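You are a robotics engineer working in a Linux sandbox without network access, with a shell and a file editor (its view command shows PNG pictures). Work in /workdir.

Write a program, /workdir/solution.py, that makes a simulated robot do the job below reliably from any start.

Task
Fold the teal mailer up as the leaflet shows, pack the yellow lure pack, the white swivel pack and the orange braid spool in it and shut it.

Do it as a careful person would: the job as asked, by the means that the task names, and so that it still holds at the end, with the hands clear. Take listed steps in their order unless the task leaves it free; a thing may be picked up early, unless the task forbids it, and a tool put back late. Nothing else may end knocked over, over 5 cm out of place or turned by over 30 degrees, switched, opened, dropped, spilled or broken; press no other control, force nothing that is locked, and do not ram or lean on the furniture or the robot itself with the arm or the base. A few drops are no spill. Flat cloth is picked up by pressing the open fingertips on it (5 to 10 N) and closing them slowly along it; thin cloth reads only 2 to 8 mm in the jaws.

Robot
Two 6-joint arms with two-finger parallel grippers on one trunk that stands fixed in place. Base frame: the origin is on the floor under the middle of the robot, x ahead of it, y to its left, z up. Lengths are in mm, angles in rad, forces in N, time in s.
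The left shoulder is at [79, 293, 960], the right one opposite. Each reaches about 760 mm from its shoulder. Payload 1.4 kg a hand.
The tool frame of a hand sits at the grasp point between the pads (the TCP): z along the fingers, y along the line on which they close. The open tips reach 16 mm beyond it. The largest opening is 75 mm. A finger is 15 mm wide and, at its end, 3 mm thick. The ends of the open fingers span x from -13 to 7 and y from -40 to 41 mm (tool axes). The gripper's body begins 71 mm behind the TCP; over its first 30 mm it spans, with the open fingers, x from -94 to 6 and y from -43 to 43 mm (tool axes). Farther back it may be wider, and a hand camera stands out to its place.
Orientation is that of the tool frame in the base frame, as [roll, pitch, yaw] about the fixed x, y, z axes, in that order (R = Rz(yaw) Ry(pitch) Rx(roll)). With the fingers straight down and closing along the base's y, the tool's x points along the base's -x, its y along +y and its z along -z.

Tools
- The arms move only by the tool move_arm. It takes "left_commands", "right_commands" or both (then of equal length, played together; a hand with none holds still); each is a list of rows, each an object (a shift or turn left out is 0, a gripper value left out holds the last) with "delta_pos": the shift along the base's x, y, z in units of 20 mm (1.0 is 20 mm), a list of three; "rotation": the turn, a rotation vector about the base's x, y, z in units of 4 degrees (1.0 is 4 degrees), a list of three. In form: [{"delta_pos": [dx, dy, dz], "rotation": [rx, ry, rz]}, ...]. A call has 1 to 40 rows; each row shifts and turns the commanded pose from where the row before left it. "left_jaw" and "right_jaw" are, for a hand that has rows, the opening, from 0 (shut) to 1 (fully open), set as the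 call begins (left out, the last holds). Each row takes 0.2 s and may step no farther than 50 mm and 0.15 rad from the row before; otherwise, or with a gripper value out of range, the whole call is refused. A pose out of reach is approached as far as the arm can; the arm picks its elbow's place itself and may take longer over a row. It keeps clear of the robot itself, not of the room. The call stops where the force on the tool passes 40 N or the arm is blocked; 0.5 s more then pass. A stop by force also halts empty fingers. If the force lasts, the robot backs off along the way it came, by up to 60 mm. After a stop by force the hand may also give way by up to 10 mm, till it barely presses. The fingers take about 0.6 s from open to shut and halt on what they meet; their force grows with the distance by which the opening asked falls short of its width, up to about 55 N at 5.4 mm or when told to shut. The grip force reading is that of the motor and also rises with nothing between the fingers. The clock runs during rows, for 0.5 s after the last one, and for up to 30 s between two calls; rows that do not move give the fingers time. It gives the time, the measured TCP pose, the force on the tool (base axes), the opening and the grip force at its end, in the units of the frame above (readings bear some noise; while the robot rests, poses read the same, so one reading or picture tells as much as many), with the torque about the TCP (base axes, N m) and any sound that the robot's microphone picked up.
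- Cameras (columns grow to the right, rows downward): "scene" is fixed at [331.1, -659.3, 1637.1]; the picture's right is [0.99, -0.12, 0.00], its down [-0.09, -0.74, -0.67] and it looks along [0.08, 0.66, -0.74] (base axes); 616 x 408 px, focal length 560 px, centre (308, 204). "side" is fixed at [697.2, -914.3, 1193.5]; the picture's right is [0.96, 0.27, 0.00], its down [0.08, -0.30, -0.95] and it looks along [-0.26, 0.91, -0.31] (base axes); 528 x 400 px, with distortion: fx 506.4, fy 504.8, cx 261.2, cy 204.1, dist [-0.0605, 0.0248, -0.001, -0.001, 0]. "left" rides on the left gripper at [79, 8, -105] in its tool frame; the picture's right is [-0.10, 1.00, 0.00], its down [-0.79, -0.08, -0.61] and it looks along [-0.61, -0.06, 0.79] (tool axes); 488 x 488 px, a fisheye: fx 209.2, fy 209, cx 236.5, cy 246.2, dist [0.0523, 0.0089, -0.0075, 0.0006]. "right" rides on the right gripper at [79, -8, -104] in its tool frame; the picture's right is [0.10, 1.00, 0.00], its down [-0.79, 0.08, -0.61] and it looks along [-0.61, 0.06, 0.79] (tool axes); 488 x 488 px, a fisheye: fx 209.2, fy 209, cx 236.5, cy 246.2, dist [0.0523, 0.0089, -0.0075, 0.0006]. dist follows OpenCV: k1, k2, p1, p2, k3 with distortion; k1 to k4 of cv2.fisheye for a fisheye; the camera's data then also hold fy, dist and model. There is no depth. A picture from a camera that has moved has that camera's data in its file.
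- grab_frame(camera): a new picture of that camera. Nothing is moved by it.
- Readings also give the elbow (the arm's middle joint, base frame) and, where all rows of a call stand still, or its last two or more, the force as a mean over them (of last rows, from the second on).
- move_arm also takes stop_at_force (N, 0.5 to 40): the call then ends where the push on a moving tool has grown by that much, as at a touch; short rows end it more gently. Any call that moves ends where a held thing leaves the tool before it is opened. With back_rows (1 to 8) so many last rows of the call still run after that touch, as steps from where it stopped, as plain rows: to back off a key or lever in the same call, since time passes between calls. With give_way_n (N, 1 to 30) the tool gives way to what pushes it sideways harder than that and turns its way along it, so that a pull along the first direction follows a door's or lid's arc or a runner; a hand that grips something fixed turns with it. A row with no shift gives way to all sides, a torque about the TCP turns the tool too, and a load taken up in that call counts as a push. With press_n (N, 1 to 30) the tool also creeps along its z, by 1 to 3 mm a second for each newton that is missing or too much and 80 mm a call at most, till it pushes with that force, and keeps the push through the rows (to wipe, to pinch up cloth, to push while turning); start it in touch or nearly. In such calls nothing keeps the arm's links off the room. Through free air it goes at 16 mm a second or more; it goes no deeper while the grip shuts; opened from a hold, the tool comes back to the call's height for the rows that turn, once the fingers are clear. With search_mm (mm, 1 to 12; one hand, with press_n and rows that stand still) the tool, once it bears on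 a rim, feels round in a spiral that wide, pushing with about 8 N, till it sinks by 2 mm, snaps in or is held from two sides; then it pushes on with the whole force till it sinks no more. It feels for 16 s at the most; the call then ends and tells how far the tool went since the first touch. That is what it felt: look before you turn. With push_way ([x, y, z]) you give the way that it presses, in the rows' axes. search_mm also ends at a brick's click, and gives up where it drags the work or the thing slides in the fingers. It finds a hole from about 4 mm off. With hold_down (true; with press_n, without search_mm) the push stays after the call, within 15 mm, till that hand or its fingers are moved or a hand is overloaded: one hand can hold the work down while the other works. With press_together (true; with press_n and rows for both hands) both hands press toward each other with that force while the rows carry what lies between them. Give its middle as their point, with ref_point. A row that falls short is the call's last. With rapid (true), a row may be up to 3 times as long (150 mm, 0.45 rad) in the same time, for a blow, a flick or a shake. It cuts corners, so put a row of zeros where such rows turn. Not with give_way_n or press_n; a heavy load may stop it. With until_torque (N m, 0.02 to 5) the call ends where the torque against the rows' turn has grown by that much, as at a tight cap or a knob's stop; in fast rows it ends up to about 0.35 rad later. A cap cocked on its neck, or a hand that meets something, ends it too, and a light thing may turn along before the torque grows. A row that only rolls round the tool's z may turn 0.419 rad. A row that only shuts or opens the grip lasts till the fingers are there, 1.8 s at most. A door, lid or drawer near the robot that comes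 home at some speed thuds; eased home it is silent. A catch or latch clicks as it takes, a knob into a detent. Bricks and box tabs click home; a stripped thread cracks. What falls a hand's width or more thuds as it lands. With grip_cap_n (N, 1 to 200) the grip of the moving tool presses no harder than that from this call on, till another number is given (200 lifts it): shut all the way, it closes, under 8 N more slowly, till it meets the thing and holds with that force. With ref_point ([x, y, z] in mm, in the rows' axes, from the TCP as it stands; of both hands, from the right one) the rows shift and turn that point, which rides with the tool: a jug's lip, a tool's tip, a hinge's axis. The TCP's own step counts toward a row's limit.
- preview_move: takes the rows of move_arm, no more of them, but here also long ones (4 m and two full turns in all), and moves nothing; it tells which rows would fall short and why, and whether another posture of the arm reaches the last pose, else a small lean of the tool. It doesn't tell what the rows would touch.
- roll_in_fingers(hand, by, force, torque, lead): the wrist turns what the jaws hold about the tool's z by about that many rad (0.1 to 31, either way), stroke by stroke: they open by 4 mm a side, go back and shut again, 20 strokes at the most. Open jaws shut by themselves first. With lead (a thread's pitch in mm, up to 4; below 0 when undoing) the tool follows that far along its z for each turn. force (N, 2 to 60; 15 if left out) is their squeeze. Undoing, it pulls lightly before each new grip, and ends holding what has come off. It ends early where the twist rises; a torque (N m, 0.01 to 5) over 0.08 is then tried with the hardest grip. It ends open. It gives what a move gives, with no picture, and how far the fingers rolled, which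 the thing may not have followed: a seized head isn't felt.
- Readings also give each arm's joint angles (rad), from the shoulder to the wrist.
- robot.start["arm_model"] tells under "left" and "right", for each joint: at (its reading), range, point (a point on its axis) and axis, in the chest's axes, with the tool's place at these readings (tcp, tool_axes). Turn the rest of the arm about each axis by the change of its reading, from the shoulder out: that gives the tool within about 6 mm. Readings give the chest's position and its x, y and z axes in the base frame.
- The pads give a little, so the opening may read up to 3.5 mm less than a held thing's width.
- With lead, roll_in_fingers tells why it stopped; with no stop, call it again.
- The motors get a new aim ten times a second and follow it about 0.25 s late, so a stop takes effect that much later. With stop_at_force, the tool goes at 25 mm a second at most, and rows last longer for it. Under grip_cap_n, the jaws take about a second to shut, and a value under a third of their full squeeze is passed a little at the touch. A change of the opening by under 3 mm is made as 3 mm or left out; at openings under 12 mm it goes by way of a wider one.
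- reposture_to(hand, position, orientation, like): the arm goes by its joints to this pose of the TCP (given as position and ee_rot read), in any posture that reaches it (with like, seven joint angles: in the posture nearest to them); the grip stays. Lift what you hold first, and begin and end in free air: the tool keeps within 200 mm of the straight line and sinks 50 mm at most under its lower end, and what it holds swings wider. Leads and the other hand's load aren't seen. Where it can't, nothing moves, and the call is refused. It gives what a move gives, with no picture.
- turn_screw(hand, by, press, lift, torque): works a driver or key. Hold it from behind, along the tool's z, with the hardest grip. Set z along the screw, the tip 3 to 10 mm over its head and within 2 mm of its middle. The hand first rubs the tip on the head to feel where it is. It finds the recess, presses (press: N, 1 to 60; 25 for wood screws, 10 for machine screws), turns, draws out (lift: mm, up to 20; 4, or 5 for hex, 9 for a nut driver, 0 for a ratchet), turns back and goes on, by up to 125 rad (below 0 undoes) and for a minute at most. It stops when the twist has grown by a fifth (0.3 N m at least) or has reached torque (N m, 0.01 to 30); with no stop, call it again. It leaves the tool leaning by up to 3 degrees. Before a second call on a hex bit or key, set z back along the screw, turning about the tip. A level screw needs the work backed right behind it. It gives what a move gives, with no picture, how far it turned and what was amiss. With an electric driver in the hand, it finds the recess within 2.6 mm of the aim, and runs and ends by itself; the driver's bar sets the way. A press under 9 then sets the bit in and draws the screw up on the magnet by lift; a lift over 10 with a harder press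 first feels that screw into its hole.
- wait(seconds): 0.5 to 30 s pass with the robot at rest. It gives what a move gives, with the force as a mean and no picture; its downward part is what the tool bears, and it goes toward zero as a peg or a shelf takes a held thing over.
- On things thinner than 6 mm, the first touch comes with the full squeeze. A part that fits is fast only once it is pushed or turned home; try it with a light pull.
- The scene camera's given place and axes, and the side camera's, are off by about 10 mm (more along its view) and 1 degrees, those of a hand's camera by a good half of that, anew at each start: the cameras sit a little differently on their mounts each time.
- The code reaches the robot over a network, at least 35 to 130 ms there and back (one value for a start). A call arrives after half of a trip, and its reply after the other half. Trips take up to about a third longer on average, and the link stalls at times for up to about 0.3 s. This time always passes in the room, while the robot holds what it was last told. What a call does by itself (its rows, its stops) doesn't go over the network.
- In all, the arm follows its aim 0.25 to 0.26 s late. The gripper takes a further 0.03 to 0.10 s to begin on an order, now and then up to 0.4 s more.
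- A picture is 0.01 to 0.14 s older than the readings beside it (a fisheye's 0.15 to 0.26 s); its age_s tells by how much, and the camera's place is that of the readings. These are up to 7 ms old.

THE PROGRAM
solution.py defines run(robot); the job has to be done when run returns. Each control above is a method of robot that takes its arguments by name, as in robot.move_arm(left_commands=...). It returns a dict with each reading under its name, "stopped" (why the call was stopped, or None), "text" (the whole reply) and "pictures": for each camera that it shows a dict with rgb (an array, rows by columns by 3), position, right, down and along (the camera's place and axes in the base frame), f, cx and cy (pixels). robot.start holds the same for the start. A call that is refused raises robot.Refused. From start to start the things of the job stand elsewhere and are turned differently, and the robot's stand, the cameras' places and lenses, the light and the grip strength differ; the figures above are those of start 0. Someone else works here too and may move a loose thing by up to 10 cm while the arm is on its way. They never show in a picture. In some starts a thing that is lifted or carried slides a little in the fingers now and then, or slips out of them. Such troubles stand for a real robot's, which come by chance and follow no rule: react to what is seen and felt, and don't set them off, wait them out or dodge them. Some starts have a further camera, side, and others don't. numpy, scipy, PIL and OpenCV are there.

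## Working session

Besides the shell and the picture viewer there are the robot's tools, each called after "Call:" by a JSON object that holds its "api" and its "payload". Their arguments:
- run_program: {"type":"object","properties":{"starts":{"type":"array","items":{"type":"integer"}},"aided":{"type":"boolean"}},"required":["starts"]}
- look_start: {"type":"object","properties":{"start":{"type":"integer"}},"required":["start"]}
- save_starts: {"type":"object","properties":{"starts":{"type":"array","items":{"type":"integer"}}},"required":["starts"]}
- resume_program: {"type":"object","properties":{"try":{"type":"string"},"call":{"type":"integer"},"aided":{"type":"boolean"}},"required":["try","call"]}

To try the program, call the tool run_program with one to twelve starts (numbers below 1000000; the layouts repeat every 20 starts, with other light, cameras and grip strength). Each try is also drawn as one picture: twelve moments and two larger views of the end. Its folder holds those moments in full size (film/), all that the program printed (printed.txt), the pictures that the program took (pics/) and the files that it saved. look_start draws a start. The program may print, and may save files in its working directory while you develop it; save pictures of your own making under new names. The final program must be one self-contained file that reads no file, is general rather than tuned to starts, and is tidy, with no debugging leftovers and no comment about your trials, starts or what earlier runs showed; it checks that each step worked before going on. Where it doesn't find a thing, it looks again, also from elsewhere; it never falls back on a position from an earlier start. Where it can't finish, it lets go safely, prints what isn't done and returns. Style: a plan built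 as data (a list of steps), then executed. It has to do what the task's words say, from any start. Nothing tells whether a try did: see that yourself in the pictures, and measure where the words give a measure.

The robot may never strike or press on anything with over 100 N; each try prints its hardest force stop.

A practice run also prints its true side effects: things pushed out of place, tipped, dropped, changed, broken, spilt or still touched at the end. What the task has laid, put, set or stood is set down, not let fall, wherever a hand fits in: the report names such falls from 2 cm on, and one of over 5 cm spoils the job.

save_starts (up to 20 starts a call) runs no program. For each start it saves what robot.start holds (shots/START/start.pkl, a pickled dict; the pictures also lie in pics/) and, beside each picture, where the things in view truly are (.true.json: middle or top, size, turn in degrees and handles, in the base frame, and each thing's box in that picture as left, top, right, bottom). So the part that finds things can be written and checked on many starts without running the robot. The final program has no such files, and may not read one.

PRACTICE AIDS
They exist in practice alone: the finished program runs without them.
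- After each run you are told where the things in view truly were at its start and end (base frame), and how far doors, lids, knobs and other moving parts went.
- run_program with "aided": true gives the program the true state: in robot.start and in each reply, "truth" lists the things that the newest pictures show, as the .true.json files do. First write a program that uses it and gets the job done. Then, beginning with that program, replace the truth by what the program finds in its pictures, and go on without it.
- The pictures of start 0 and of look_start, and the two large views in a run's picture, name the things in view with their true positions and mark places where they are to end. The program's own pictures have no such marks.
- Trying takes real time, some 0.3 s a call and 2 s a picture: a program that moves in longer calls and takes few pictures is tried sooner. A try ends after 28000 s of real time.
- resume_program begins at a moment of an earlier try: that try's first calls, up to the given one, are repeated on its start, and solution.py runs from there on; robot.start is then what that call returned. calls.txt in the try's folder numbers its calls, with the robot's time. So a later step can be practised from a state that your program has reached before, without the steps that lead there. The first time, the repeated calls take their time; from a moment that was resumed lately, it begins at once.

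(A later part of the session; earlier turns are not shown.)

```bash
cd /workdir; cat src/b_arm.py
```

```text
from a_geom import *
# ---------------------------------------------------------------- arms

JOINTS = [0, 1, 3, 4, 5, 6]
TIP = np.array([0.0, 0.0, 15.3])        # middle of the fingers' end, tool frame
OPENING = 75.0
GIVE = 0.15                             # rad that a hand may be turned to reach a place
STIFFNESS = np.array([80, 80, 80, 10, 10, 10.0])        # N m / rad
FRICTION = np.array([6, 2, 12, 11, 13, 13.5]) * 1e-3    # rad that a joint trails its aim
FRICTION_PER_LOAD = np.array([0, 2.0, 0, 0, 0, 0]) * 1e-3
SAG = np.array([0, 0.7, 0.7, 3.7, 1.7, 0]) * 1e-3       # rad / N m, beyond the motors
HANG = np.array([0, 0, 0, 2.9, 2.0, 0]) * 1e-3          # rad of play that the load takes up
SLACK = np.array([2.7, 1.1, 0.2, 0.4, 1.5, 1.2]) * 1e-3  # rad of play that motion takes up
LINK_MASSES = (1.5, 1.0, 0.45, 0.4, 0.7)
# Slices of a finger: z and least x in the tip's frame, and its thickness there.
FINGER = ((0, -5.5, 2.5), (-12, -17, 5), (-25, -30, 8), (-40, -44, 13), (-55, -64, 19), (-70, -105, 25), (-86, -105, 25))
BALLS = np.array([*((x, y, -96, 12) for x in (-84, -58, -32, -6) for y in (-33, 0, 33)),
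                  *((-44, 0, z, 32) for z in (-125, -150, -182)),
                  *((x, 0, -132, 12) for x in (10, 30, 50)), (86, 0, -129, 27)], float)
PLATFORM = np.eye(4), (-150, -400, 800), (150, 400, 890)
TABLE = 740.0                           # nominal height of the table top
TABLE_TOP = np.eye(4), (200, -900, 0), (1200, 900, TABLE)
LEAFLET = np.eye(4), (635, -400, 0), (1200, 900, 1010)


PARK = {"left": pose(aim(-Z, -X), (290, 430, 930)), "right": pose(aim(-Z, -X), (290, -330, 930))}
HUBS = [pose(turn(-Y, 35) @ aim(-Z, -X), (340, y, 990)) for y in (-120, 60, 240)]


class Arm:
    """Kinematics of one arm: as its motors read, and as it truly stands."""

    def __init__(self, name, start):
        model = start["arm_model"][name]
        chest = np.array(start["chest position"])
        self.name = name
        self.home = np.array(model["at"])[JOINTS]
        self.limits = np.array(model["range"])[JOINTS]
        self.points = np.array(model["point"])[JOINTS] + chest
        self.axes = np.array([unit(model["axis"][j]) for j in JOINTS])
        self.skews = [skew(a) for a in self.axes]
        u, _, v = np.linalg.svd(np.array(model["tool_axes"]).T)
        self.tool = pose(u @ v, model["tcp"] + chest)
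        self.lens = inverse(self.tool) @ View(start["pictures"][name]).pose
        self.offsets = np.zeros(6)
        self.mount = np.eye(4)
        self.stand = np.eye(4)
        self.read(start)
        self.wanted = self.q.copy()
        self.lean = np.zeros(6)
        self.trim = np.zeros(6)
        self.bend = np.zeros(6)
        self.burden = np.zeros((0, 4))      # balls that make up what the hand carries
        self.commanded = self.chain(self.home)[0]

    def read(self, reply):
        self.q = np.array(reply[self.name + "_joint angles"])[JOINTS]
        self.width = reply[self.name + "_gripper_width"]
        self.force = np.array(reply[self.name + "_ft_force"])
        read = Rotation.from_euler("xyz", reply[self.name + "_ee_rot"]).as_matrix()
        self.reading = pose(read, reply[self.name + "_position"])

    def chain(self, q):
        """The tool's pose and the joints' points and axes at these angles."""
        r, t = np.eye(3), np.zeros(3)
        points, axes = np.empty((6, 3)), np.empty((6, 3))
        for j, (k, angle) in enumerate(zip(self.skews, q - self.home)):
            points[j], axes[j] = r @ self.points[j] + t, r @ self.axes[j]
            r = r @ (np.eye(3) + np.sin(angle) * k + (1 - np.cos(angle)) * k @ k)
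            t = points[j] - r @ self.points[j]
        return pose(r, t) @ self.tool, points, axes

    def load(self, q):
        """Torque of the arm's own weight on each joint."""
        tool, p, axes = self.chain(q)
        centres = [(p[1] + p[2]) / 2, (p[2] + p[3]) / 2, (p[3] + p[4]) / 2, p[5],
                   apply(tool, [-44, 0, -95])]
        torque, moment, mass = np.zeros(6), np.zeros(3), 0.0
        for j in range(5, 0, -1):
            moment = moment + LINK_MASSES[j - 1] * centres[j - 1]
            mass += LINK_MASSES[j - 1]
            lever = (moment - mass * p[j]) * 9.81e-3
            torque[j] = axes[j, 1] * lever[0] - axes[j, 0] * lever[1]
        return torque

    def droop(self, q, lean=0.0):
        load = self.load(q)
        return SAG * load + HANG * np.tanh(load / 0.1) - SLACK * lean

    def tip_at(self, angles):
        return self.stand @ self.chain(angles + self.offsets)[0] @ pose(place=TIP)

    def tip(self, q=None):
        """True pose of the fingers' end, now or with the motors at these angles."""
        return self.tip_at(self.q + self.droop(self.q, self.lean) - self.bend if q is None else q + self.droop(q))

    def camera(self, tip):
        return tip @ pose(place=-TIP) @ self.lens @ self.mount

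    def balls(self, q, width):
        """Centres and radii of balls that make up the hand and the arm."""
        tool, points, axes = self.chain(q + self.offsets)
        tip = tool @ pose(place=TIP)
        fingers = [(x, side * (width + thick) / 2, z, thick / 2) for z, least, thick in FINGER
                   for x in np.linspace(least + thick / 2, 6 - thick / 2, 2 - int(z / 20)) for side in (1, -1)]
        hand = np.vstack([self.burden, fingers, BALLS])
        wrist = apply(tip, (-44, 0, -182))
        motor = wrist + 58 * axes[4] * np.sign((points[4] - wrist) @ axes[4])
        links = np.vstack([np.linspace(a, b, n) for a, b, n in (
            (wrist, motor, 3), (points[4], points[3], 3), (points[3], points[2], 9))])
        return (apply(self.stand, np.vstack([apply(tip, hand[:, :3]), links])),
                np.r_[hand[:, 3], np.full(len(links), 36.0)])

    def jacobian(self, q):
        tool, points, axes = self.chain(q)
        tip = tool @ pose(place=TIP)
        return tip, np.vstack([np.cross(axes, tip[:3, 3] - points).T, axes.T])

    def solve(self, target, seed=None, margin=0.05, give=0.002):
        """Motor angles that truly put the fingers' end at the target, or None; at a joint's
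        limit, the hand may be turned by `give` rad."""
        scale = np.array([200, 200, 200, 10, 10, 10.0])
        low, high = (self.limits + self.offsets[:, None] + [margin, -margin]).T
        low[2] = max(low[2], 0.4)
        q = np.clip((self.wanted if seed is None else seed) + self.offsets, low, high)
        target = inverse(self.stand) @ target

        def newton(jac, error):
            return np.linalg.solve(jac.T @ jac + 1e-5 * np.eye(6), jac.T @ error)

        for _ in range(40):
            tip, jac = self.jacobian(q)
            error, jac = gap(tip, target), jac / scale[:, None]
            step = newton(jac, error / scale)
            step = newton(jac * np.where(step < 0, q > low, q < high), error / scale)
            if np.abs(step).max() < 1e-4:
                break
            q = np.clip(q + step * min(1, 0.5 / np.abs(step).max()), low, high)
        if np.linalg.norm(error[:3]) > 1 or np.linalg.norm(error[3:]) > give:
            return None
        return q - self.offsets - self.droop(q - self.offsets)

    def seed(self, target):
        """A plain elbow-up posture toward the target."""
        dx, dy = target[:2, 3] - self.points[0, :2]
        bearing = np.arctan2(dy, dx) * self.axes[0, 2]
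        return np.array([bearing, 0.7, 1.4, 0.9, 1.57, 0.0])

    def reach(self, target, give=GIVE):
        for seed in (self.seed(target), self.wanted):
            q = self.solve(target, seed, 0.05, give)
            if q is not None:
                return q
        return None

    def order(self, q, push):
        """The pose to command so that the joints come to q and the tip pushes so."""
        self.lean = np.clip(self.lean + (q - self.wanted) / 1.5e-3, -1, 1)
        self.trim = self.trim * np.exp(-np.abs(q - self.wanted) / 0.15)
        self.wanted = q
        drag = FRICTION + FRICTION_PER_LOAD * np.abs(self.load(q))
        torque = self.jacobian(q)[1][:3].T @ push / 1e3
        self.bend = SAG * torque
        aim_at = q + drag * self.lean + self.trim + torque / STIFFNESS + self.bend
        return self.chain(np.clip(aim_at, *(self.limits + [0.01, -0.01]).T))[0]


class Rig:
    """Both arms and the cameras, in terms of where the fingers' ends truly are."""

    def __init__(self, robot):
        self.robot = robot
        self.arms = {h: Arm(h, robot.start) for h in HANDS}
        self.push = {h: np.zeros(3) for h in HANDS}
        self.heard = ""
        self.blocks = []

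    def update(self, reply):
        self.heard += str(reply.get("heard") or "")
        for arm in self.arms.values():
            arm.read(reply)

    def wait(self, seconds):
        self.update(self.robot.wait(seconds=seconds))

    def aim(self, hand):
        """The pose that the fingers' end is meant to have."""
        return self.arms[hand].tip(self.arms[hand].wanted)

    def look(self, hand):
        """A picture from a hand, once the arm has come to rest."""
        self.wait(0.7)
        view, arm = View(self.robot.grab_frame(camera=hand)["pictures"][hand]), self.arms[hand]
        view.tip, view.joints = arm.tip(), arm.q + arm.droop(arm.q, arm.lean)
        view.pose = arm.camera(view.tip)
        for arm in self.arms.values():
            view.hide(*(part[len(arm.burden):] for part in arm.balls(arm.q, arm.width)))
        return view

    def play(self, paths, jaws=None, **options):
        """Send one row for each joint waypoint."""
        count = max(len(p) for p in paths.values())
        paths = {h: list(p) + [p[-1]] * (count - len(p)) for h, p in paths.items()}
        steps, waypoint_of_row = {h: [] for h in paths}, []
        for i in range(count):
            goals = {h: self.arms[h].order(p[i], self.push[h]) for h, p in paths.items()}
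            gaps = {h: gap(self.arms[h].commanded, goals[h]) for h in paths}
            parts = max(int(max(np.linalg.norm(g[:3]) / 48, np.linalg.norm(g[3:]) / 0.145)) + 1
                        for g in gaps.values())
            waypoint_of_row += [i] * parts
            for h in paths:
                steps[h] += [gaps[h] / parts] * parts
                self.arms[h].commanded = goals[h]
        for first in range(0, len(waypoint_of_row), 40):
            call = dict(options)
            for h in paths:
                call[h + "_commands"] = [
                    {"delta_pos": (s[:3] / 20).tolist(), "rotation": (s[3:] / np.radians(4)).tolist()}
                    for s in steps[h][first:first + 40]]
            for h, width in (jaws or {}).items():
                call[h + "_jaw"] = float(np.clip(width / OPENING, 0, 1))
            reply = self.robot.move_arm(**call)
            self.update(reply)
            stop = reply["stopped"]
            if not stop and "out of reach" not in reply["text"]:
                continue
            for h in HANDS if stop else paths:
                self.arms[h].commanded = self.arms[h].reading
            for h in HANDS:
                if stop and h not in paths:
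                    self.hold(h, rows=2)
            row = re.search(r"row (\d+)", stop or "")
            if row and "left the tool" in stop and not any(len(self.arms[h].burden) for h in paths):
                done = waypoint_of_row[min(first + int(row[1]), len(waypoint_of_row)) - 1]
                return self.play({h: p[done:] for h, p in paths.items()}, **options)
            for h in paths:
                arm = self.arms[h]
                arm.wanted, arm.lean = arm.q.copy(), np.zeros(6)
                arm.bend, self.push[h] = np.zeros(6), np.zeros(3)
            raise Trouble(f"the arm was stopped: {stop or 'out of reach'}")

    def line(self, hand, targets, step=8.0, swing=0.06):
        """Joint waypoints along straight lines through the targets."""
        arm = self.arms[hand]
        q, path = arm.wanted, []
        here = arm.tip(q)
        for target in targets:
            g = gap(here, target)
            count = int(max(np.linalg.norm(g[:3]) / step, np.linalg.norm(g[3:]) / swing)) + 1
            for i in range(1, count + 1):
                q = arm.solve(between(here, target, i / count), q, 0.03, GIVE)
                if q is None:
                    raise Trouble(f"the {hand} hand cannot reach {target[:3, 3].round()}")
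                path.append(q)
            here = target
        return path

    def slide(self, hand, *targets, step=8.0, swing=0.06, jaw=None, **options):
        jaws = None if jaw is None else {hand: jaw}
        self.play({hand: self.line(hand, targets, step, swing)}, jaws, **options)

    def swing(self, hand, start, end, step=35.0):
        """Joint waypoints on a straight line in joint space."""
        arm = self.arms[hand]
        far = np.linalg.norm(gap(arm.tip(start), arm.tip(end))[:3])
        count = int(max(far / step, np.linalg.norm(end - start) * 3.4 / step * 2.5)) + 2
        return list(np.linspace(start, end, count + 1)[1:])

    def clearance(self, hand, postures, width, blocks=None):
        """For each posture, how far the arm stays from the other arm and from some or all known things."""
        other = self.arms[OTHER[hand]]
        balls = [self.arms[hand].balls(q, width) for q in postures]
        centres, radii = np.array([c for c, _ in balls]), balls[0][1]
        theirs, their_radii = other.balls(other.q, other.width)
        nearest = (cdist(centres.reshape(-1, 3), theirs) - their_radii).min(1).reshape(len(balls), -1)
        for frame, low, high in (PLATFORM, LEAFLET, *([TABLE_TOP, *self.blocks] if blocks is None else blocks)):
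            local = apply(inverse(frame), centres)
            nearest = np.minimum(nearest, np.linalg.norm(local - np.clip(local, low, high), axis=-1))
        return (nearest - radii).min(1)

    def route(self, hand, goal, width):
        """The shortest way to a posture, over a few turning points, that keeps clear of things."""
        arm = self.arms[hand]
        ends = [arm.wanted, goal]
        tips = [arm.tip(q) for q in ends]
        room = self.clearance(hand, ends, width)
        stops = list(ends)

        def cost(a, b):
            path = self.swing(hand, a, b, 12)
            places = np.array([arm.chain(q)[0][:3, 3] for q in [*ends, *path]])
            needed = np.minimum((room + 0.2 * cdist(places[2:], places[:2])).min(1) - 2, 20)
            return len(path) + 200 * np.maximum(needed - self.clearance(hand, path, width), 0).max()

        if cost(*ends) > len(self.swing(hand, *ends, 12)):
            for q, tip in zip(ends, tips):
                out = SIGN[hand] * Y
                for shift in (-60 * tip[:3, 2], 70 * Z, 140 * Z, 50 * Z - 90 * X, 50 * Z + 100 * out):
                    stops.append(arm.solve(pose(place=shift) @ tip, q))
            stops += [arm.reach(p) for p in (PARK[hand], *HUBS)]
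            stops = [q for q in stops if q is not None]
        costs = np.zeros((len(stops), len(stops)))
        for i, j in zip(*np.triu_indices(len(stops), 1)):
            costs[i, j] = cost(stops[i], stops[j])
        before = dijkstra(costs, directed=False, indices=1, return_predecessors=True)[1]
        path, here = [], 0
        while here != 1:
            path += self.swing(hand, stops[here], stops[before[here]])
            here = before[here]
        return path

    def travel(self, hand, goal, jaw=None):
        """Move through free air, by the joints."""
        arm = self.arms[hand]
        q = arm.reach(goal) if goal.ndim == 2 else goal
        if q is None:
            raise Trouble(f"the {hand} hand cannot reach {goal[:3, 3].round()}")
        if np.abs(q - arm.wanted).max() < 1e-3 and (jaw is None or abs(jaw - arm.width) < 3):
            return
        path = self.route(hand, q, arm.width if jaw is None else jaw)
        self.play({hand: path}, None if jaw is None else {hand: jaw})

    def hold(self, *hands, rows=1, jaws=None, **options):
        self.play({h: [self.arms[h].wanted] * rows for h in hands}, jaws, **options)

    def miss(self, hand):
        """How far the fingers' end is from where it is wanted."""
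        arm = self.arms[hand]
        return gap(arm.tip(arm.wanted + arm.bend), arm.tip(arm.q))[:3]

    def settle(self, hand, within=0.8, tries=5, most=0.012):
        """Nudge the joints, by so many rad at most, until they stand where they are wanted."""
        arm = self.arms[hand]
        for _ in range(tries):
            error = arm.wanted + arm.bend - arm.q
            if np.linalg.norm(self.miss(hand)) < within and np.abs(error).max() < 0.01:
                break
            lever = np.linalg.norm(arm.jacobian(arm.q)[1][:3], axis=0)
            off = np.abs(error) * lever > within / 2
            behind = off & (error * arm.lean > 0.5 * np.abs(error))
            arm.trim = np.clip(arm.trim + np.where(behind, error, 0), -most, most)
            past = off & ~behind
            arm.trim = np.where(past, 0.5 * arm.trim, arm.trim)
            arm.lean = np.where(past, 0.85 * np.sign(error), arm.lean)
            self.hold(hand)
        return self.miss(hand)

    def insist(self, hand, way, most, within=0.7, tries=8):
        """Push harder along a way, up to a force, until the fingers' end is as far as wanted."""
        arm = self.arms[hand]
        levers = arm.jacobian(arm.q)[1][:3].T @ way
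        stiffness = 1e3 / (levers**2 / STIFFNESS).sum()
        for _ in range(tries):
            short, spare = -self.miss(hand) @ way, most - self.push[hand] @ way
            if short < within or spare < 0.05:
                break
            self.push[hand] = self.push[hand] + way * min(stiffness * short + 0.15, spare)
            self.hold(hand)
        return -self.miss(hand) @ way
```

```bash
cd /workdir; cat src/g_moves.py src/h_steps.py
```

```text
from e_job import *
# ---------------------------------------------------------------- moves


def finger(place, azimuth, elevation, camera):
    """Fingers' end at a place, the hand lying toward the azimuth at that elevation."""
    e = np.radians(elevation)
    return pose(aim(-np.cos(e) * heading(azimuth) - np.sin(e) * Z, camera), place)


def above(target, height):
    return pose(place=height * Z) @ target


def behind(target, distance):
    return target @ pose(place=-distance * Z)


def crease_frame(outward, distance, along=0.0):
    """Frame on a crease of the flat blank: x toward the flap, y along the crease."""
    return pose(turn(Z, outward)) @ pose(place=(distance, along, 0))


def on_flap(angle, radius, off):
    """A point off the outer face of a flap that stands at this angle, in its crease's frame."""
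    return turn(-Y, angle) @ [radius, 0, -off]


def arc(*marks, step=12):
    """Marks that begin with an angle, with more filled in between them."""
    path = [marks[0]]
    for a, b in zip(marks, marks[1:]):
        path += list(np.linspace(a, b, int(abs(b[0] - a[0]) / step) + 2)[1:])
    return path


def press(rig, hand, target, force):
    """Set the fingers down at the target and bear on it."""
    rig.slide(hand, above(target, 5), step=15)
    rig.slide(hand, target)
    rig.push[hand] = -force * Z
    rig.hold(hand, rows=2)


def let_up(rig, hand, height):
    rig.push[hand] = np.zeros(3)
    rig.slide(hand, above(rig.aim(hand), height), step=12)


def scoop(rig, hand, start, end):
    """Slide the shut fingers just over the table, under a flap's raised edge."""
    rig.slide(hand, above(start, 6), step=15)
    rig.slide(hand, start)
    rig.settle(hand)
    rig.slide(hand, end, step=5)


def sweep(rig, hand, crease, path, camera, azimuth=0, force=0.0, most=0.0):
    """Push a flap round its crease along (angle, radius, hand's elevation) marks, with
    just the force that it takes; returns that force."""
    for angle, radius, elevation in path:
        way = crease[:3, :3] @ turn(-Y, angle) @ Z
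        rig.push[hand] = way * force
        rig.slide(hand, crease @ finger(on_flap(angle, radius, 3.5), azimuth, elevation, camera), step=6)
        short = rig.insist(hand, way, most, within=2.0, tries=3)
        force = max(rig.push[hand] @ way + 0.2 * min(short, 0), 0)
    return force
from g_moves import *
# ---------------------------------------------------------------- steps: the flat blank

TURNING = station(345, 185)
RAISING = station(378, 162, 105)
STATIONS = {"left": station(420, 130), "right": station(420, 238)}      # by the hand that works
PACKING = station(405, 95)


def upright(rig, place):
    """The left hand pointing down at a place, leaning as far as its reach needs."""
    away = np.r_[place[:2] - rig.arms["left"].points[0, :2], 0]
    lean = np.radians(np.clip((np.linalg.norm(away) - 400) * 0.2, 0, 35))
    away = unit(away)
    return pose(aim(away * np.sin(lean) - Z * np.cos(lean), -away), place + 5.5 * np.sin(lean) * Z)


def drag_blank(job, shift):
    rig, start = job.rig, job.box[:3, 3] + CARD / 2 * Z
    rig.travel("left", upright(rig, start + 40 * Z), 0)
    press(rig, "left", upright(rig, start), 6)
    rig.push["left"] = 3 * unit(shift) - 6 * Z
    rig.slide("left", upright(rig, start + shift), step=5)
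    rig.push["left"] = -6 * Z
    rig.hold("left")
    let_up(rig, "left", 40)


def spin_blank(job, by):
    """Turn the blank by pushing on the end of a lid wing."""
    rig, side = job.rig, np.sign(by)

    def at(angle, v, height=0):
        turned = job.box @ about((-70, 0, 0), turn(Z, angle))
        return upright(rig, apply(turned, (175, -side * v, height - CARD / 2)))

    rig.travel("left", at(0, 145, 40), 0)
    press(rig, "left", at(0, 145), 3)
    for angle in np.linspace(0, by, int(abs(by) / 15) + 2):
        rig.push["left"] = 1.5 * side * turn(Z, angle) @ job.box[:3, 1] - 3 * Z
        rig.slide("left", at(angle, 134), step=5)
    rig.push["left"] = np.zeros(3)
    rig.slide("left", at(by, 140, 40))


def lay_out_blank(job):
    """Bring the blank to where one hand can get behind the lid and the other before it."""
    job.rig.travel("right", PARK["right"])
    for _ in range(12):
        job.find_flat()
        left = wrap(yaw_of(RAISING) - yaw_of(job.box))
        shift = ((TURNING if left > 75 else RAISING)[:3, 3] - job.box[:3, 3]) * (1, 1, 0)
        if np.linalg.norm(shift) > (14 if abs(left) < 6 else 25):
            drag_blank(job, shift + 8 * unit(shift))
        elif abs(left) >= 6:
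            spin_blank(job, min(left, 55))
        else:
            return


def laid_out(job):
    return apart(job.box, RAISING) < 35


def start_flap(job, name, crease, length, force, grip, camera, most):
    """Give a flat flap its first bend: one finger stands behind the crease, the other
    squeezes the flap's edge and tips it up."""
    rig, arm = job.rig, job.rig.arms["left"]

    def straddle(tilt, width):
        lean = turn(-Y, tilt)
        foot = np.array([length + 4 - OPENING, 0, CARD / 2])
        return job.box @ crease @ pose(lean @ aim(-Z, camera), foot + lean @ [width / 2, 0, 0])

    if job.angles["back"] < 35 and not laid_out(job):
        lay_out_blank(job)
    rig.travel("right", PARK["right"])
    rig.travel("left", above(straddle(-2.3, OPENING), 50), OPENING)
    job.glance("left")
    rig.slide("left", above(straddle(-2.3, OPENING), 8))
    rig.settle("left")
    press(rig, "left", straddle(-2.3, OPENING), force)
    job.expect({name: 15})
    rig.hold("left", rows=14, jaws={"left": 0}, grip_cap_n=grip)
    for tilt in (0, 3, 6, *np.linspace(10, most, 4)):
        rig.slide("left", straddle(tilt, arm.width))
        rig.log(tilt)
        if arm.width < length - 10:
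            break
    else:
        rig.wait(10)
    rig.hold("left", rows=2, jaws={"left": OPENING}, grip_cap_n=200)
    let_up(rig, "left", 70)
    job.glance("left")


def start_front_wall(job):
    start_flap(job, "front", crease_frame(180, FRONT, -25), WALL, 24, 10, -Y, 28)


def start_tuck(job):
    start_flap(job, "tuck", crease_frame(0, LID_END), 51.5, 22, 9, Y, 21)


# ---------------------------------------------------------------- steps: walls and ears

def raise_back_wall(job):
    """Lift the lid from its end until the back wall stands, then fold that far past upright."""
    rig, flat = job.rig, job.angles["back"] < 35
    if flat and (job.angles["tuck"] < 8 or not laid_out(job)):
        start_tuck(job)
    rig.travel("left", job.box @ finger((290, 0, 50), 0, 35, Y), 0)
    rig.travel("right", job.box @ finger((-25, 0, 65), 170, 38, Y), 0)
    job.glance("right")
    press(rig, "right", job.box @ finger((-25, 0, 3.5), 170, 38, Y), 18)
    job.glance("left")
    crease = job.box @ crease_frame(0, FRONT)
    if flat:
        scoop(rig, "left", *(job.box @ finger((u, 0, 2.5), 0, 35, Y) for u in (280, 245)))
        job.expect({"back": 66})
        lift = ((3, 170, 35), (5, 148, 35), (20, 144, 33), (42, 140, 28), (50, 105, 28))
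        sweep(rig, "left", crease, [*lift, *arc((60, 72, 28), (90, 70, 35), (125, 70, 45))], Y, 0, 1, 6)
        rig.wait(4)
        sweep(rig, "left", crease, ((90, 70, 35), (50, 65, 28), (45, 48, 28)), Y)
        job.glance("left")
        if job.angles["back"] < 40:
            raise Trouble("the lid did not come up")
    else:
        sweep(rig, "left", crease, ((15, 130, 28), (25, 48, 28)), Y)
    crease = job.box @ crease_frame(0, FRONT)
    job.expect({"back": 92, "lid": -8, "left back ear": -38, "right back ear": -38})
    force = sweep(rig, "left", crease, arc((75, 48, 30), (140, 48, 55)), Y, 0, 1, 10)
    force = sweep(rig, "left", crease, arc((144, 48, 57), (158, 48, 58), step=4), Y, 0, force, 20)
    rig.wait(20)
    rig.log('held', force)
    sweep(rig, "left", crease, ((120, 48, 45), (90, 48, 35), (60, 60, 30)), Y)
    let_up(rig, "right", 70)
    rig.slide("left", job.box @ finger((130, 30, 160), 0, 45, Y), step=25)
    job.observe("right", (20, 0, 40), 185, 35, 270)


def raise_front_wall(job):
    rig = job.rig
    if job.setbacks and job.angles["front"] < 15:
        start_front_wall(job)
    rig.travel("right", job.box @ finger((-135, 25, 60), 175, 38, Y), 0)
    rig.travel("left", job.box @ finger((-25, 25, 150), 90, 85, Y), 0)
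    rig.slide("left", job.box @ finger((-20, 25, 50), 90, 85, Y), step=20)
    job.glance("left")
    rig.slide("left", job.box @ finger((20, 25, 10), 180, 86, Y))
    press(rig, "left", job.box @ finger((20, 25, 1.5), 180, 86, Y), 22)
    job.glance("right")
    crease = job.box @ crease_frame(180, FRONT, -25)
    job.expect({"front": 83})
    scoop(rig, "right", *(crease @ finger((r, 0, 2.5), -5, 38, -Y) for r in (72, 48)))
    sweep(rig, "right", crease, arc((15, 48, 36), (45, 48, 33), (90, 48, 35), (143, 44, 42)), -Y, -5, 2, 10)
    rig.insist("right", crease[:3, :3] @ turn(-Y, 143) @ Z, 12)
    rig.wait(15)
    sweep(rig, "right", crease, ((120, 44, 38), (90, 44, 35), (60, 60, 35)), -Y, -5)
    let_up(rig, "right", 40)
    let_up(rig, "left", 30)
    rig.slide("left", *(job.box @ finger(p, 180, 86, Y) for p in ((-5, 25, 75), (-25, 25, 120))), step=12)
    job.observe("right", (-20, 0, 30), 195, 35, 270)
    rig.travel("right", PARK["right"])


def take_hold(job, hand, along=55, lean=28):
    """Pinch the front wall from above, the hand leaning to its own side."""
    rig, side, tilt = job.rig, SIGN[hand], np.radians(lean)
    axes = aim(np.cos(tilt) * X - side * np.sin(tilt) * Y, side * Y)
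    grip = MAILER.frames({"front": 89})["front"] @ pose(axes, (-FRONT - 33, side * along, 0))

    def at(height):
        return job.box @ pose(place=(-40 * np.cos(np.radians(job.angles["front"])), 0, height)) @ grip

    rig.travel(hand, at(70), 36)
    job.glance(hand)
    rig.slide(hand, at(32))
    rig.settle(hand, 1.5)
    rig.slide(hand, at(0))
    rig.hold(hand, rows=3, jaws={hand: 0})
    job.holder, job.angles["front"] = hand, 89
    job.place(rig.aim(hand) @ inverse(grip))
    if not holds(job):
        raise Trouble("the front wall is not between the fingers")


def holds(job):
    arm = job.rig.arms[job.holder]
    u, v, z = apply(inverse(job.box), arm.tip()[:3, 3])
    job.rig.log('holds', round(u), round(v), round(z), arm.width, hands=[])
    return arm.width < 6 and abs(u + FRONT) < 12 and abs(v) < 80 and 15 < z < 50


def carry(job, goal):
    """Slide the pinched mailer over the table."""
    rig, hand = job.rig, job.holder
    grip = inverse(flattened(job.box)) @ rig.aim(hand)
    rig.push[hand] = -1.5 * Z
    rig.slide(hand, *(between(flattened(job.box), goal, k) @ grip for k in np.linspace(0, 1, 7)[1:]), step=10)
    job.place(goal)


def let_go(job):
    rig, hand = job.rig, job.holder
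    if hand is not None:
        job.holder = None
        rig.push[hand] = np.zeros(3)
        rig.hold(hand)
        rig.hold(hand, rows=2, jaws={hand: 25})
        let_up(rig, hand, 70)
        rig.travel(hand, PARK[hand])


def move_mailer(job, goal):
    """Slide the mailer to a station with a hand that can reach it; the hand keeps its hold."""
    rig = job.rig
    if job.holder is None:
        across = yaw_of(job.box) > 45
        hand = "right" if yaw_of(job.box) < -45 else "left"
        rig.travel(OTHER[hand], PARK[OTHER[hand]])
        take_hold(job, hand, *((30, 0) if across else ()))
    rig.travel(OTHER[job.holder], PARK[OTHER[job.holder]])
    carry(job, goal)


def hold_for(job, hand, goal):
    """Have the other hand hold the mailer down at a station, and look at it."""
    rig, holder, near = job.rig, OTHER[hand], 10 if job.setbacks else 22
    if job.holder == holder and apart(job.box, goal) < near and holds(job):
        return
    if job.holder == hand or abs(yaw_of(job.box)) > 45:
        move_mailer(job, goal)
    if job.holder != holder or not holds(job):
        let_go(job)
        rig.travel(hand, PARK[hand])
        take_hold(job, holder)
    if apart(job.box, goal) > near:
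        move_mailer(job, goal)
    rig.push[holder] = -12 * Z
    rig.hold(holder, rows=2)
    job.observe(hand)
    if apart(job.box, goal) > 40 or not holds(job):
        raise Trouble("the mailer slipped in the fingers")


def fold_ear(job, hand, wall):
    """Push an ear round its upright crease, well past square."""
    hold_for(job, hand, STATIONS[hand])
    rig, side, ear = job.rig, SIGN[hand], f"{hand} {wall} ear"
    frame = job.panel(wall)
    height = FRONT + 16 if wall == "back" else -FRONT - 20
    axes = (job.box @ finger((0, 0, 0), side * 113, 33, heading(side * 203)))[:3, :3]
    outside = pose(place=job.box[:3, :3] @ (0, side * 75, 25))
    start, goal = min(job.angles[ear], 45) - 20, 130 + 4 * job.setbacks

    def touch(angle, radius=38):
        out, _, up = on_flap(angle, radius, 5)
        return pose(axes, apply(frame, (height, side * (EAR + out), up)))

    rig.travel(hand, outside @ touch(start, 50), 0)
    job.glance(hand)
    frame = job.panel(wall)
    job.expect({ear: 80})
    rig.slide(hand, touch(start, 62), touch(start), step=12)
    for angle in (*np.arange(start + 20, goal - 12, 25), goal):
        way = frame[:3, :3] @ turn(side * X, angle) @ Z
        rig.push[hand] = 1.5 * way
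        rig.slide(hand, touch(angle - 15), touch(angle), step=6)
    rig.insist(hand, way, 4)
    rig.wait(10)
    rig.log('held', hands=[hand])
    rig.push[hand] = np.zeros(3)
    rig.slide(hand, touch(110), touch(80), touch(55), outside @ touch(20))
    job.observe(hand)


# ---------------------------------------------------------------- steps: the double side walls

def nudge_back_wall(job, hand):
    """Push the back wall upright from behind, so that its ear fits under the rim."""
    rig, side = job.rig, SIGN[hand]

    def touch(angle, along):
        place = apply(crease_frame(0, FRONT), on_flap(angle, 36, 7) + (0, side * along, 0))
        return job.box @ finger(place, side * 90, 26, -X)

    rig.travel(hand, above(touch(58, 150), 20), 0)
    job.glance(hand)
    rig.slide(hand, touch(58, 100), touch(58, 80), step=12)
    rig.slide(hand, touch(74, 80), step=4)
    rig.push[hand] = -1.5 * Z - job.box[:3, 0]
    rig.slide(hand, touch(91, 80), step=4)
    rig.insist(hand, -job.box[:3, 0], 6)
    rig.log('nudge', hands=[hand])
    rig.push[hand] = np.zeros(3)
    rig.slide(hand, touch(68, 80), above(touch(68, 150), 20))
    job.expect({"back": 88})


def roll_side(job, hand):
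    """Raise a side, roll it over the ears and squeeze it home between the fingers."""
    rig, side, holder = job.rig, SIGN[hand], OTHER[hand]
    outer, rim, inner = (f"{hand} {name}" for name in ("outer", "rim", "inner"))
    if not job.setbacks:
        rig.heard = ""
    hold_for(job, hand, STATIONS[hand])
    if job.angles["back"] < 86 and not job.locked:
        nudge_back_wall(job, hand)

    def crease():
        return job.box @ crease_frame(side * 90, SIDE)

    def at(x, z, lean, slant, width, swing=0):
        """The hand with its inner fingertip x outside the side's crease and z over it."""
        axes = turn(Z, side * swing) @ turn(Y, lean)
        return crease() @ pose(axes @ turn(-side * X, slant) @ aim(-Z, side * Y), [x, 0, z] + axes[:, 0] * width / 2)

    def move(angle, radius, centre, force, *hand_pose):
        x, _, z = on_flap(angle, radius, 0) + centre
        rig.push[hand] = crease()[:3, :3] @ turn(-Y, angle) @ Z * force
        rig.slide(hand, at(x, z, *hand_pose), step=6, jaw=hand_pose[2])

    rig.travel(hand, at(150, 45, 52, 0, 0, 15), 0)
    job.glance(hand)
    grip = rig.aim(holder)
    rig.push[holder] = np.zeros(3)
    rig.slide(holder, above(about(grip[:3, 3], turn(side * job.box[:3, 0], 3.5)) @ grip, 9))
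    scoop(rig, hand, at(135, 4, 52, 0, 0, 15), at(106, 4, 52, 0, 0, 15))
    rig.slide(holder, grip)
    rig.push[holder] = -12 * Z
    rig.hold(holder, rows=2)
    rig.log('under', hands=[hand])
    job.expect({outer: 90, rim: 12, inner: 11})
    job.unknown.remove(inner)
    for angle, slant, width, swing in ((15, 0, 0, 15), (35, 5, 0, 10), (55, 12, 0, 5), (70, 18, 30, 0),
                                       (85, 22, 58, 0), (100, 27, 58, 0)):
        move(angle, 101, (0, 0, 0), 1.2, 53, slant, width, swing)
    job.fix({f"{hand} front ear": 90, f"{hand} back ear": 90})
    job.glance(hand)
    job.expect({outer: 90, rim: 90, inner: 90})
    for angle, lean in ((127, 50), (147, 42), (162, 35), (177, 26)):
        move(angle, 44, (-3, 0, WALL), 1.8, lean, 35, 58)
    rig.log('over', hands=[hand])
    rig.push[hand] = -2.5 * Z
    rig.slide(hand, *(at(-48, z, lean, 35, 54) for z, lean in ((48, 17), (36, 9), (26, 3), (18, 0))), step=5, jaw=54)
    rig.insist(hand, -Z, 8, within=1.5)
    rig.log('down', hands=[hand])
    rig.push[hand] = -0.5 * Z
    for width in (42, 30, 20, 14):
        rig.hold(hand, rows=2, jaws={hand: width})
        rig.slide(hand, at(2 - width, 18, 0, 35, width), step=4)
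    rig.log(width, hands=[hand])
    rig.hold(hand, rows=4, jaws={hand: 9})
    rig.log('shut', rig.robot.last[hand + '_grasp_force'], hands=[hand])
    rig.push[hand] = -6 * Z
    rig.slide(hand, at(2 - 9, 8, 0, 35, 9), step=2)
    rig.log('drag', rig.robot.last[hand + '_grasp_force'], hands=[hand])
    rig.push[hand] = np.zeros(3)
    rig.hold(hand, rows=2)
    rig.hold(hand, rows=2, jaws={hand: 30})
    rig.log('open', hands=[hand])
    let_up(rig, hand, 72)
    rig.hold(hand, rows=3, jaws={hand: 0})
    top = pose(turn(-Y, 35) @ aim(-Z, -X), (0, side * (SIDE - 3), WALL + 5))
    rig.slide(hand, above(job.box @ top, 20))
    job.glance(hand)
    rig.slide(hand, above(job.box @ top, 6))
    rig.settle(hand)
    press(rig, hand, job.box @ top, 5)
    if rig.miss(hand)[2] > -7:
        rig.push[hand] = -18 * Z
        rig.hold(hand, rows=3)
    rig.log('rim', hands=[hand])
    let_up(rig, hand, 25)
    rig.slide(hand, pose(place=job.box[:3, :3] @ (-20, side * 70, 30)) @ rig.aim(hand), step=20)
    job.observe(hand)
    if "click" in rig.heard and job.angles[outer] > 80 and job.angles[rim] + job.angles[inner] > 100:
        job.locked.add(hand)
        job.fix({outer: 90, rim: 91, inner: 88, "front": 89, "back": 88})
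```

```bash
cd /workdir; cat src/i_pack.py src/k_plan.py
```

```text
from h_steps import *
# ---------------------------------------------------------------- steps: packing

# Where a thing is set down on the mailer's floor, the way that the hand's camera faces
# then, and how far the hand tilts clear of the lid.
Berth = namedtuple("Berth", "u v facing tilt")
BERTHS = {LURE: Berth(17, -5, -90, 15), SWIVELS: Berth(-14, -34, 180, 0), SPOOL: Berth(-15, 33, 180, 0)}
LEAN = 25


def choose_grip(job, name):
    """The hand's pose and opening on a thing, and the thing with its x along the pads."""
    rig, (frame, (length, width, height)) = job.rig, job.things[name]
    liked = yaw_of(job.box) + BERTHS[name].facing
    if length == width:
        ways = [(liked + swing, (length, width, height)) for swing in range(0, 360, 30)]
    else:
        ways = [(yaw_of(frame) + swing, (width, length, height) if swing % 180 else (length, width, height))
                for swing in range(0, 360, 90)]
    choices = []
    for facing, size in ways:
        grip = finger(frame[:3, 3] - (height / 2 - 6) * Z, facing, 90 - LEAN, heading(facing))
        postures = [rig.arms["right"].reach(above(grip, rise), 0.01) for rise in (0, 70)]
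        if size[1] < OPENING - 12 and all(q is not None for q in postures):
            for spare in (18, 10):
                room = rig.clearance("right", postures, size[1] + spare, job.blocks(but=name)).min()
                cost = abs(wrap(facing - liked)) / 90 + 1.5 * (size[1] < length) + max(3 - room, 0) - spare / 10
                choices.append((cost, grip, size[1] + spare, Thing(pose(turn(Z, facing), frame[:3, 3]), size)))
    if not choices:
        raise Trouble(f"the {name} is out of reach")
    return min(choices, key=lambda choice: choice[0])[1:]


def pick_up(job, name):
    rig, arm = job.rig, job.rig.arms["right"]
    job.find(name)
    rig.travel("left", PARK["left"])
    for _ in range(4):
        grip, opening, thing = choose_grip(job, name)
        rig.travel("right", above(grip, 70), opening)
        if job.inside(thing):
            job.glance("right")
            break
        if job.look_for(rig.look("right"), [name]):
            job.find(name)
        elif np.linalg.norm(gap(job.things[name].pose, thing.pose)[:3]) < 12:
            break
    grip, opening, thing = choose_grip(job, name)
    rig.slide("right", above(grip, 25), jaw=opening)
    rig.settle("right")
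    rig.slide("right", grip)
    if rig.settle("right", tries=3)[2] > 7:
        raise Trouble(f"the fingers came down on the {name}")
    rig.hold("right", rows=8, jaws={"right": 0}, grip_cap_n=25)
    rig.log(name, rig.robot.last['right_grasp_force'], hands=["right"])
    if abs(arm.width - thing.size[1]) > 6:
        rig.hold("right", rows=3, jaws={"right": opening}, grip_cap_n=200)
        raise Trouble(f"the {name} is not between the fingers")
    held = inverse(arm.tip()) @ thing.pose
    held[1, 3] = 0
    job.origin, job.held = grip, Thing(held, thing.size)
    job.set_down.discard(name)
    del job.things[name]
    job.place(job.box)
    radius = thing.size[2] / 2
    corners = np.array([(x, y, 0) for x in (-1, 0, 1) for y in (-1, 1)]) * (np.divide(thing.size, 2) - radius)
    arm.burden = np.c_[apply(held, corners), np.full(len(corners), radius)]
    rig.slide("right", above(grip, TABLE + 84 - grip[2, 3]))


def still_held(job):
    return job.held is not None and job.rig.arms["right"].width > job.held.size[1] - 6


def release(job):
    rig, arm = job.rig, job.rig.arms["right"]
    rig.push["right"], job.held, arm.burden = np.zeros(3), None, np.zeros((0, 4))
    rig.hold("right")
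    rig.hold("right", rows=3, jaws={"right": arm.width + 7}, grip_cap_n=200)


def put_back(job):
    """Set down what the hand carries where it came from."""
    if still_held(job):
        job.rig.travel("right", above(job.origin, 70))
        job.rig.slide("right", job.origin)
    release(job)


def set_in(job, name):
    rig, (u, v, facing, tilt) = job.rig, BERTHS[name]
    axes = turn(Y, -tilt) @ turn(Z, facing)
    rise = (CARD + np.abs(axes[2]) @ job.held.size) / 2

    def hand(clear, u=u):
        return job.box @ pose(axes, (u, v, rise + clear)) @ inverse(job.held.pose)

    def check_hold(view):
        if not still_held(job):
            raise Trouble(f"the {name} slipped out")
        now = inverse(view.tip) @ sight_held(view, name, Thing(view.tip @ job.held.pose, job.held.size))
        rig.log('slid', i3(gap(job.held.pose, now) * [1, 1, 1, 57, 57, 57]), hands=[])
        job.held = Thing(now, job.held.size)

    rig.travel("right", hand(76, u - 12))
    check_hold(job.glance("right"))
    rig.slide("right", hand(66))
    rig.settle("right")
    rig.slide("right", hand(25))
    check_hold(rig.look("right"))
    rig.slide("right", hand(22))
    rig.settle("right")
    rig.slide("right", hand(4))
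    rig.push["right"] = -2 * Z
    rig.slide("right", hand(0))
    rig.hold("right", rows=2)
    rig.log('set', hands=["right"])
    if not still_held(job):
        raise Trouble(f"the {name} slipped out")
    if rig.miss("right")[2] > 24:
        rig.push["right"] = np.zeros(3)
        rig.slide("right", hand(76))
        raise Trouble(f"the {name} does not go down")
    out = hand(75)
    job.things[name] = Thing(job.box @ pose(turn(Z, facing), (u, v, rise)), job.held.size)
    job.set_down.add(name)
    release(job)
    rig.slide("right", behind(rig.aim("right"), 18), out)


def extent(job, name):
    """The least and greatest u, v and z of a thing in the mailer's frame."""
    corners = apply(inverse(job.box), corners_of(job.things[name]))
    return corners.min(0), corners.max(0)


def push_back(job, name):
    """Slide a thing to the back wall with the shut fingers, to make room for the others."""
    rig, (low, high), width = job.rig, extent(job, name), job.things[name].size[1]

    def at(u, z):
        return job.box @ pose(turn(Y, -15) @ turn(X, 20) @ aim(-Z, -Y), (u, (low[1] + high[1]) / 2, z))

    start = (low[0] + high[0] - width) / 2 - 12
    rig.travel("left", PARK["left"])
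    rig.travel("right", at(start - 2, 75), 0)
    job.glance("right")
    rig.slide("right", at(start, 9), step=10)
    rig.settle("right", 1.5)
    rig.slide("right", at(FRONT - CARD / 2 - width - 2, 9), step=3)
    rig.insist("right", job.box[:3, 0], 1.0)
    rig.log('pushed', hands=["right"])
    rig.push["right"] = np.zeros(3)
    rig.slide("right", at(0, 12), at(-5, 75), step=10)


def stowed(job, name):
    """Whether a thing was set down in the mailer, clear of where the tuck and the wings go."""
    if name not in job.things or (name not in job.set_down and job.setbacks < 3):
        return False
    low, high = extent(job, name)
    job.rig.log('extent', name, i3(low), i3(high), hands=[])
    return low[0] > -48 and high[0] < FRONT + 4 and max(-low[1], high[1]) < 81 and high[2] < WALL - 8


def packed(job, name):
    return stowed(job, name) and (name != LURE or extent(job, name)[0][0] > 10 or job.setbacks > 2)


def pack(job, name):
    if job.holder is not None or apart(job.box, PACKING) > 60:
        move_mailer(job, PACKING)
        let_go(job)
    if job.setbacks:
        job.find(name)
    if not stowed(job, name):
        pick_up(job, name)
        set_in(job, name)
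        job.find(name)
    if stowed(job, name) and not packed(job, name):
        push_back(job, name)
        job.find(name)


def all_stowed(job):
    return all(stowed(job, name) for name in SIZES)


def tidy_contents(job):
    for name in SIZES:
        if not stowed(job, name):
            pack(job, name)
from j_shut import *
# ---------------------------------------------------------------- the plan

Step = namedtuple("Step", "text action done")
TRIES = 5


def bent(crease, least, most=180):
    return lambda job: least <= job.angles[crease] <= most


def make_plan():
    plan = [
        Step("find the mailer and learn the arms", get_bearings, lambda job: len(job.things) == len(SIZES)),
        Step("lay the blank out", lay_out_blank, laid_out),
        Step("bend the front wall's edge up", start_front_wall, bent("front", 7)),
        Step("bend the tuck's edge up", start_tuck, bent("tuck", 8)),
        Step("raise the back wall", raise_back_wall, bent("back", 80)),
        Step("raise the front wall", raise_front_wall, bent("front", 74)),
    ]
    plan += [Step(f"fold the {hand} {wall} ear in", partial(fold_ear, hand=hand, wall=wall), bent(f"{hand} {wall} ear", 66))
             for hand in HANDS for wall in ("front", "back")]
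    plan += [Step(f"roll the {hand} side over its ears", partial(roll_side, hand=hand),
                  lambda job, hand=hand: hand in job.locked) for hand in ("right", "left")]
    plan += [Step(f"pack the {name}", partial(pack, name=name), partial(packed, name=name)) for name in SIZES]
    plan += [Step("clear the way for the tuck and the wings", tidy_contents, all_stowed),
             Step("fold the tuck", fold_tuck, bent("tuck", 50))]
    plan += [Step(f"fold the {hand} wing in", partial(fold_wing, hand=hand), bent(f"{hand} wing", 87))
             for hand in ("right", "left")]
    plan += [Step("lower the lid", lower_lid, bent("lid", 22)), Step("tuck the lid in", tuck_in, bent("lid", 87))]
    return plan


def get_bearings(job):
    job.box = calibrate(job.rig)
    job.find(*SIZES)
    job.rig.travel("right", PARK["right"])


def withdraw(job):
    """Take both hands off the work and out of the way."""
    rig = job.rig
    for hand in sorted(HANDS, key=lambda h: h == job.holder):
        arm = rig.arms[hand]
        rig.push[hand] = np.zeros(3)
        rig.hold(hand)
        if hand == "right" and job.held is not None:
            put_back(job)
        if hand == job.holder:
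            let_go(job)
            continue
        if arm.width < 14:
            rig.hold(hand, rows=2, jaws={hand: 14}, grip_cap_n=200)
        rig.travel(hand, PARK[hand])


def hands_clear(job):
    return job.held is None and all(np.linalg.norm(gap(arm.tip(), PARK[hand])[:3]) < 40
                                    for hand, arm in job.rig.arms.items())


def carry_out(job, step):
    """Try a step till it is seen to be done; whether it is."""
    for job.setbacks in range(TRIES):
        try:
            if job.unsettled:
                withdraw(job)
                if job.box is not None:
                    job.observe("left")
                job.unsettled = False
            if not step.done(job):
                step.action(job)
            if step.done(job):
                return True
            print(f"Not yet done: {step.text}.")
        except (Trouble, job.rig.robot.Refused) as trouble:
            print(f"Trouble trying to {step.text}: {trouble}.")
            job.unsettled = True
    return False


def run(robot):
    job, plan = Job(Rig(robot)), make_plan()
    while plan and carry_out(job, plan[0]):
        plan.pop(0)
    if not carry_out(job, Step("take the hands away", withdraw, hands_clear)):
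        print("The hands are not clear.")
    print("Not done: " + "; ".join(step.text for step in plan) + "." if plan else "The mailer is packed and shut.")
```

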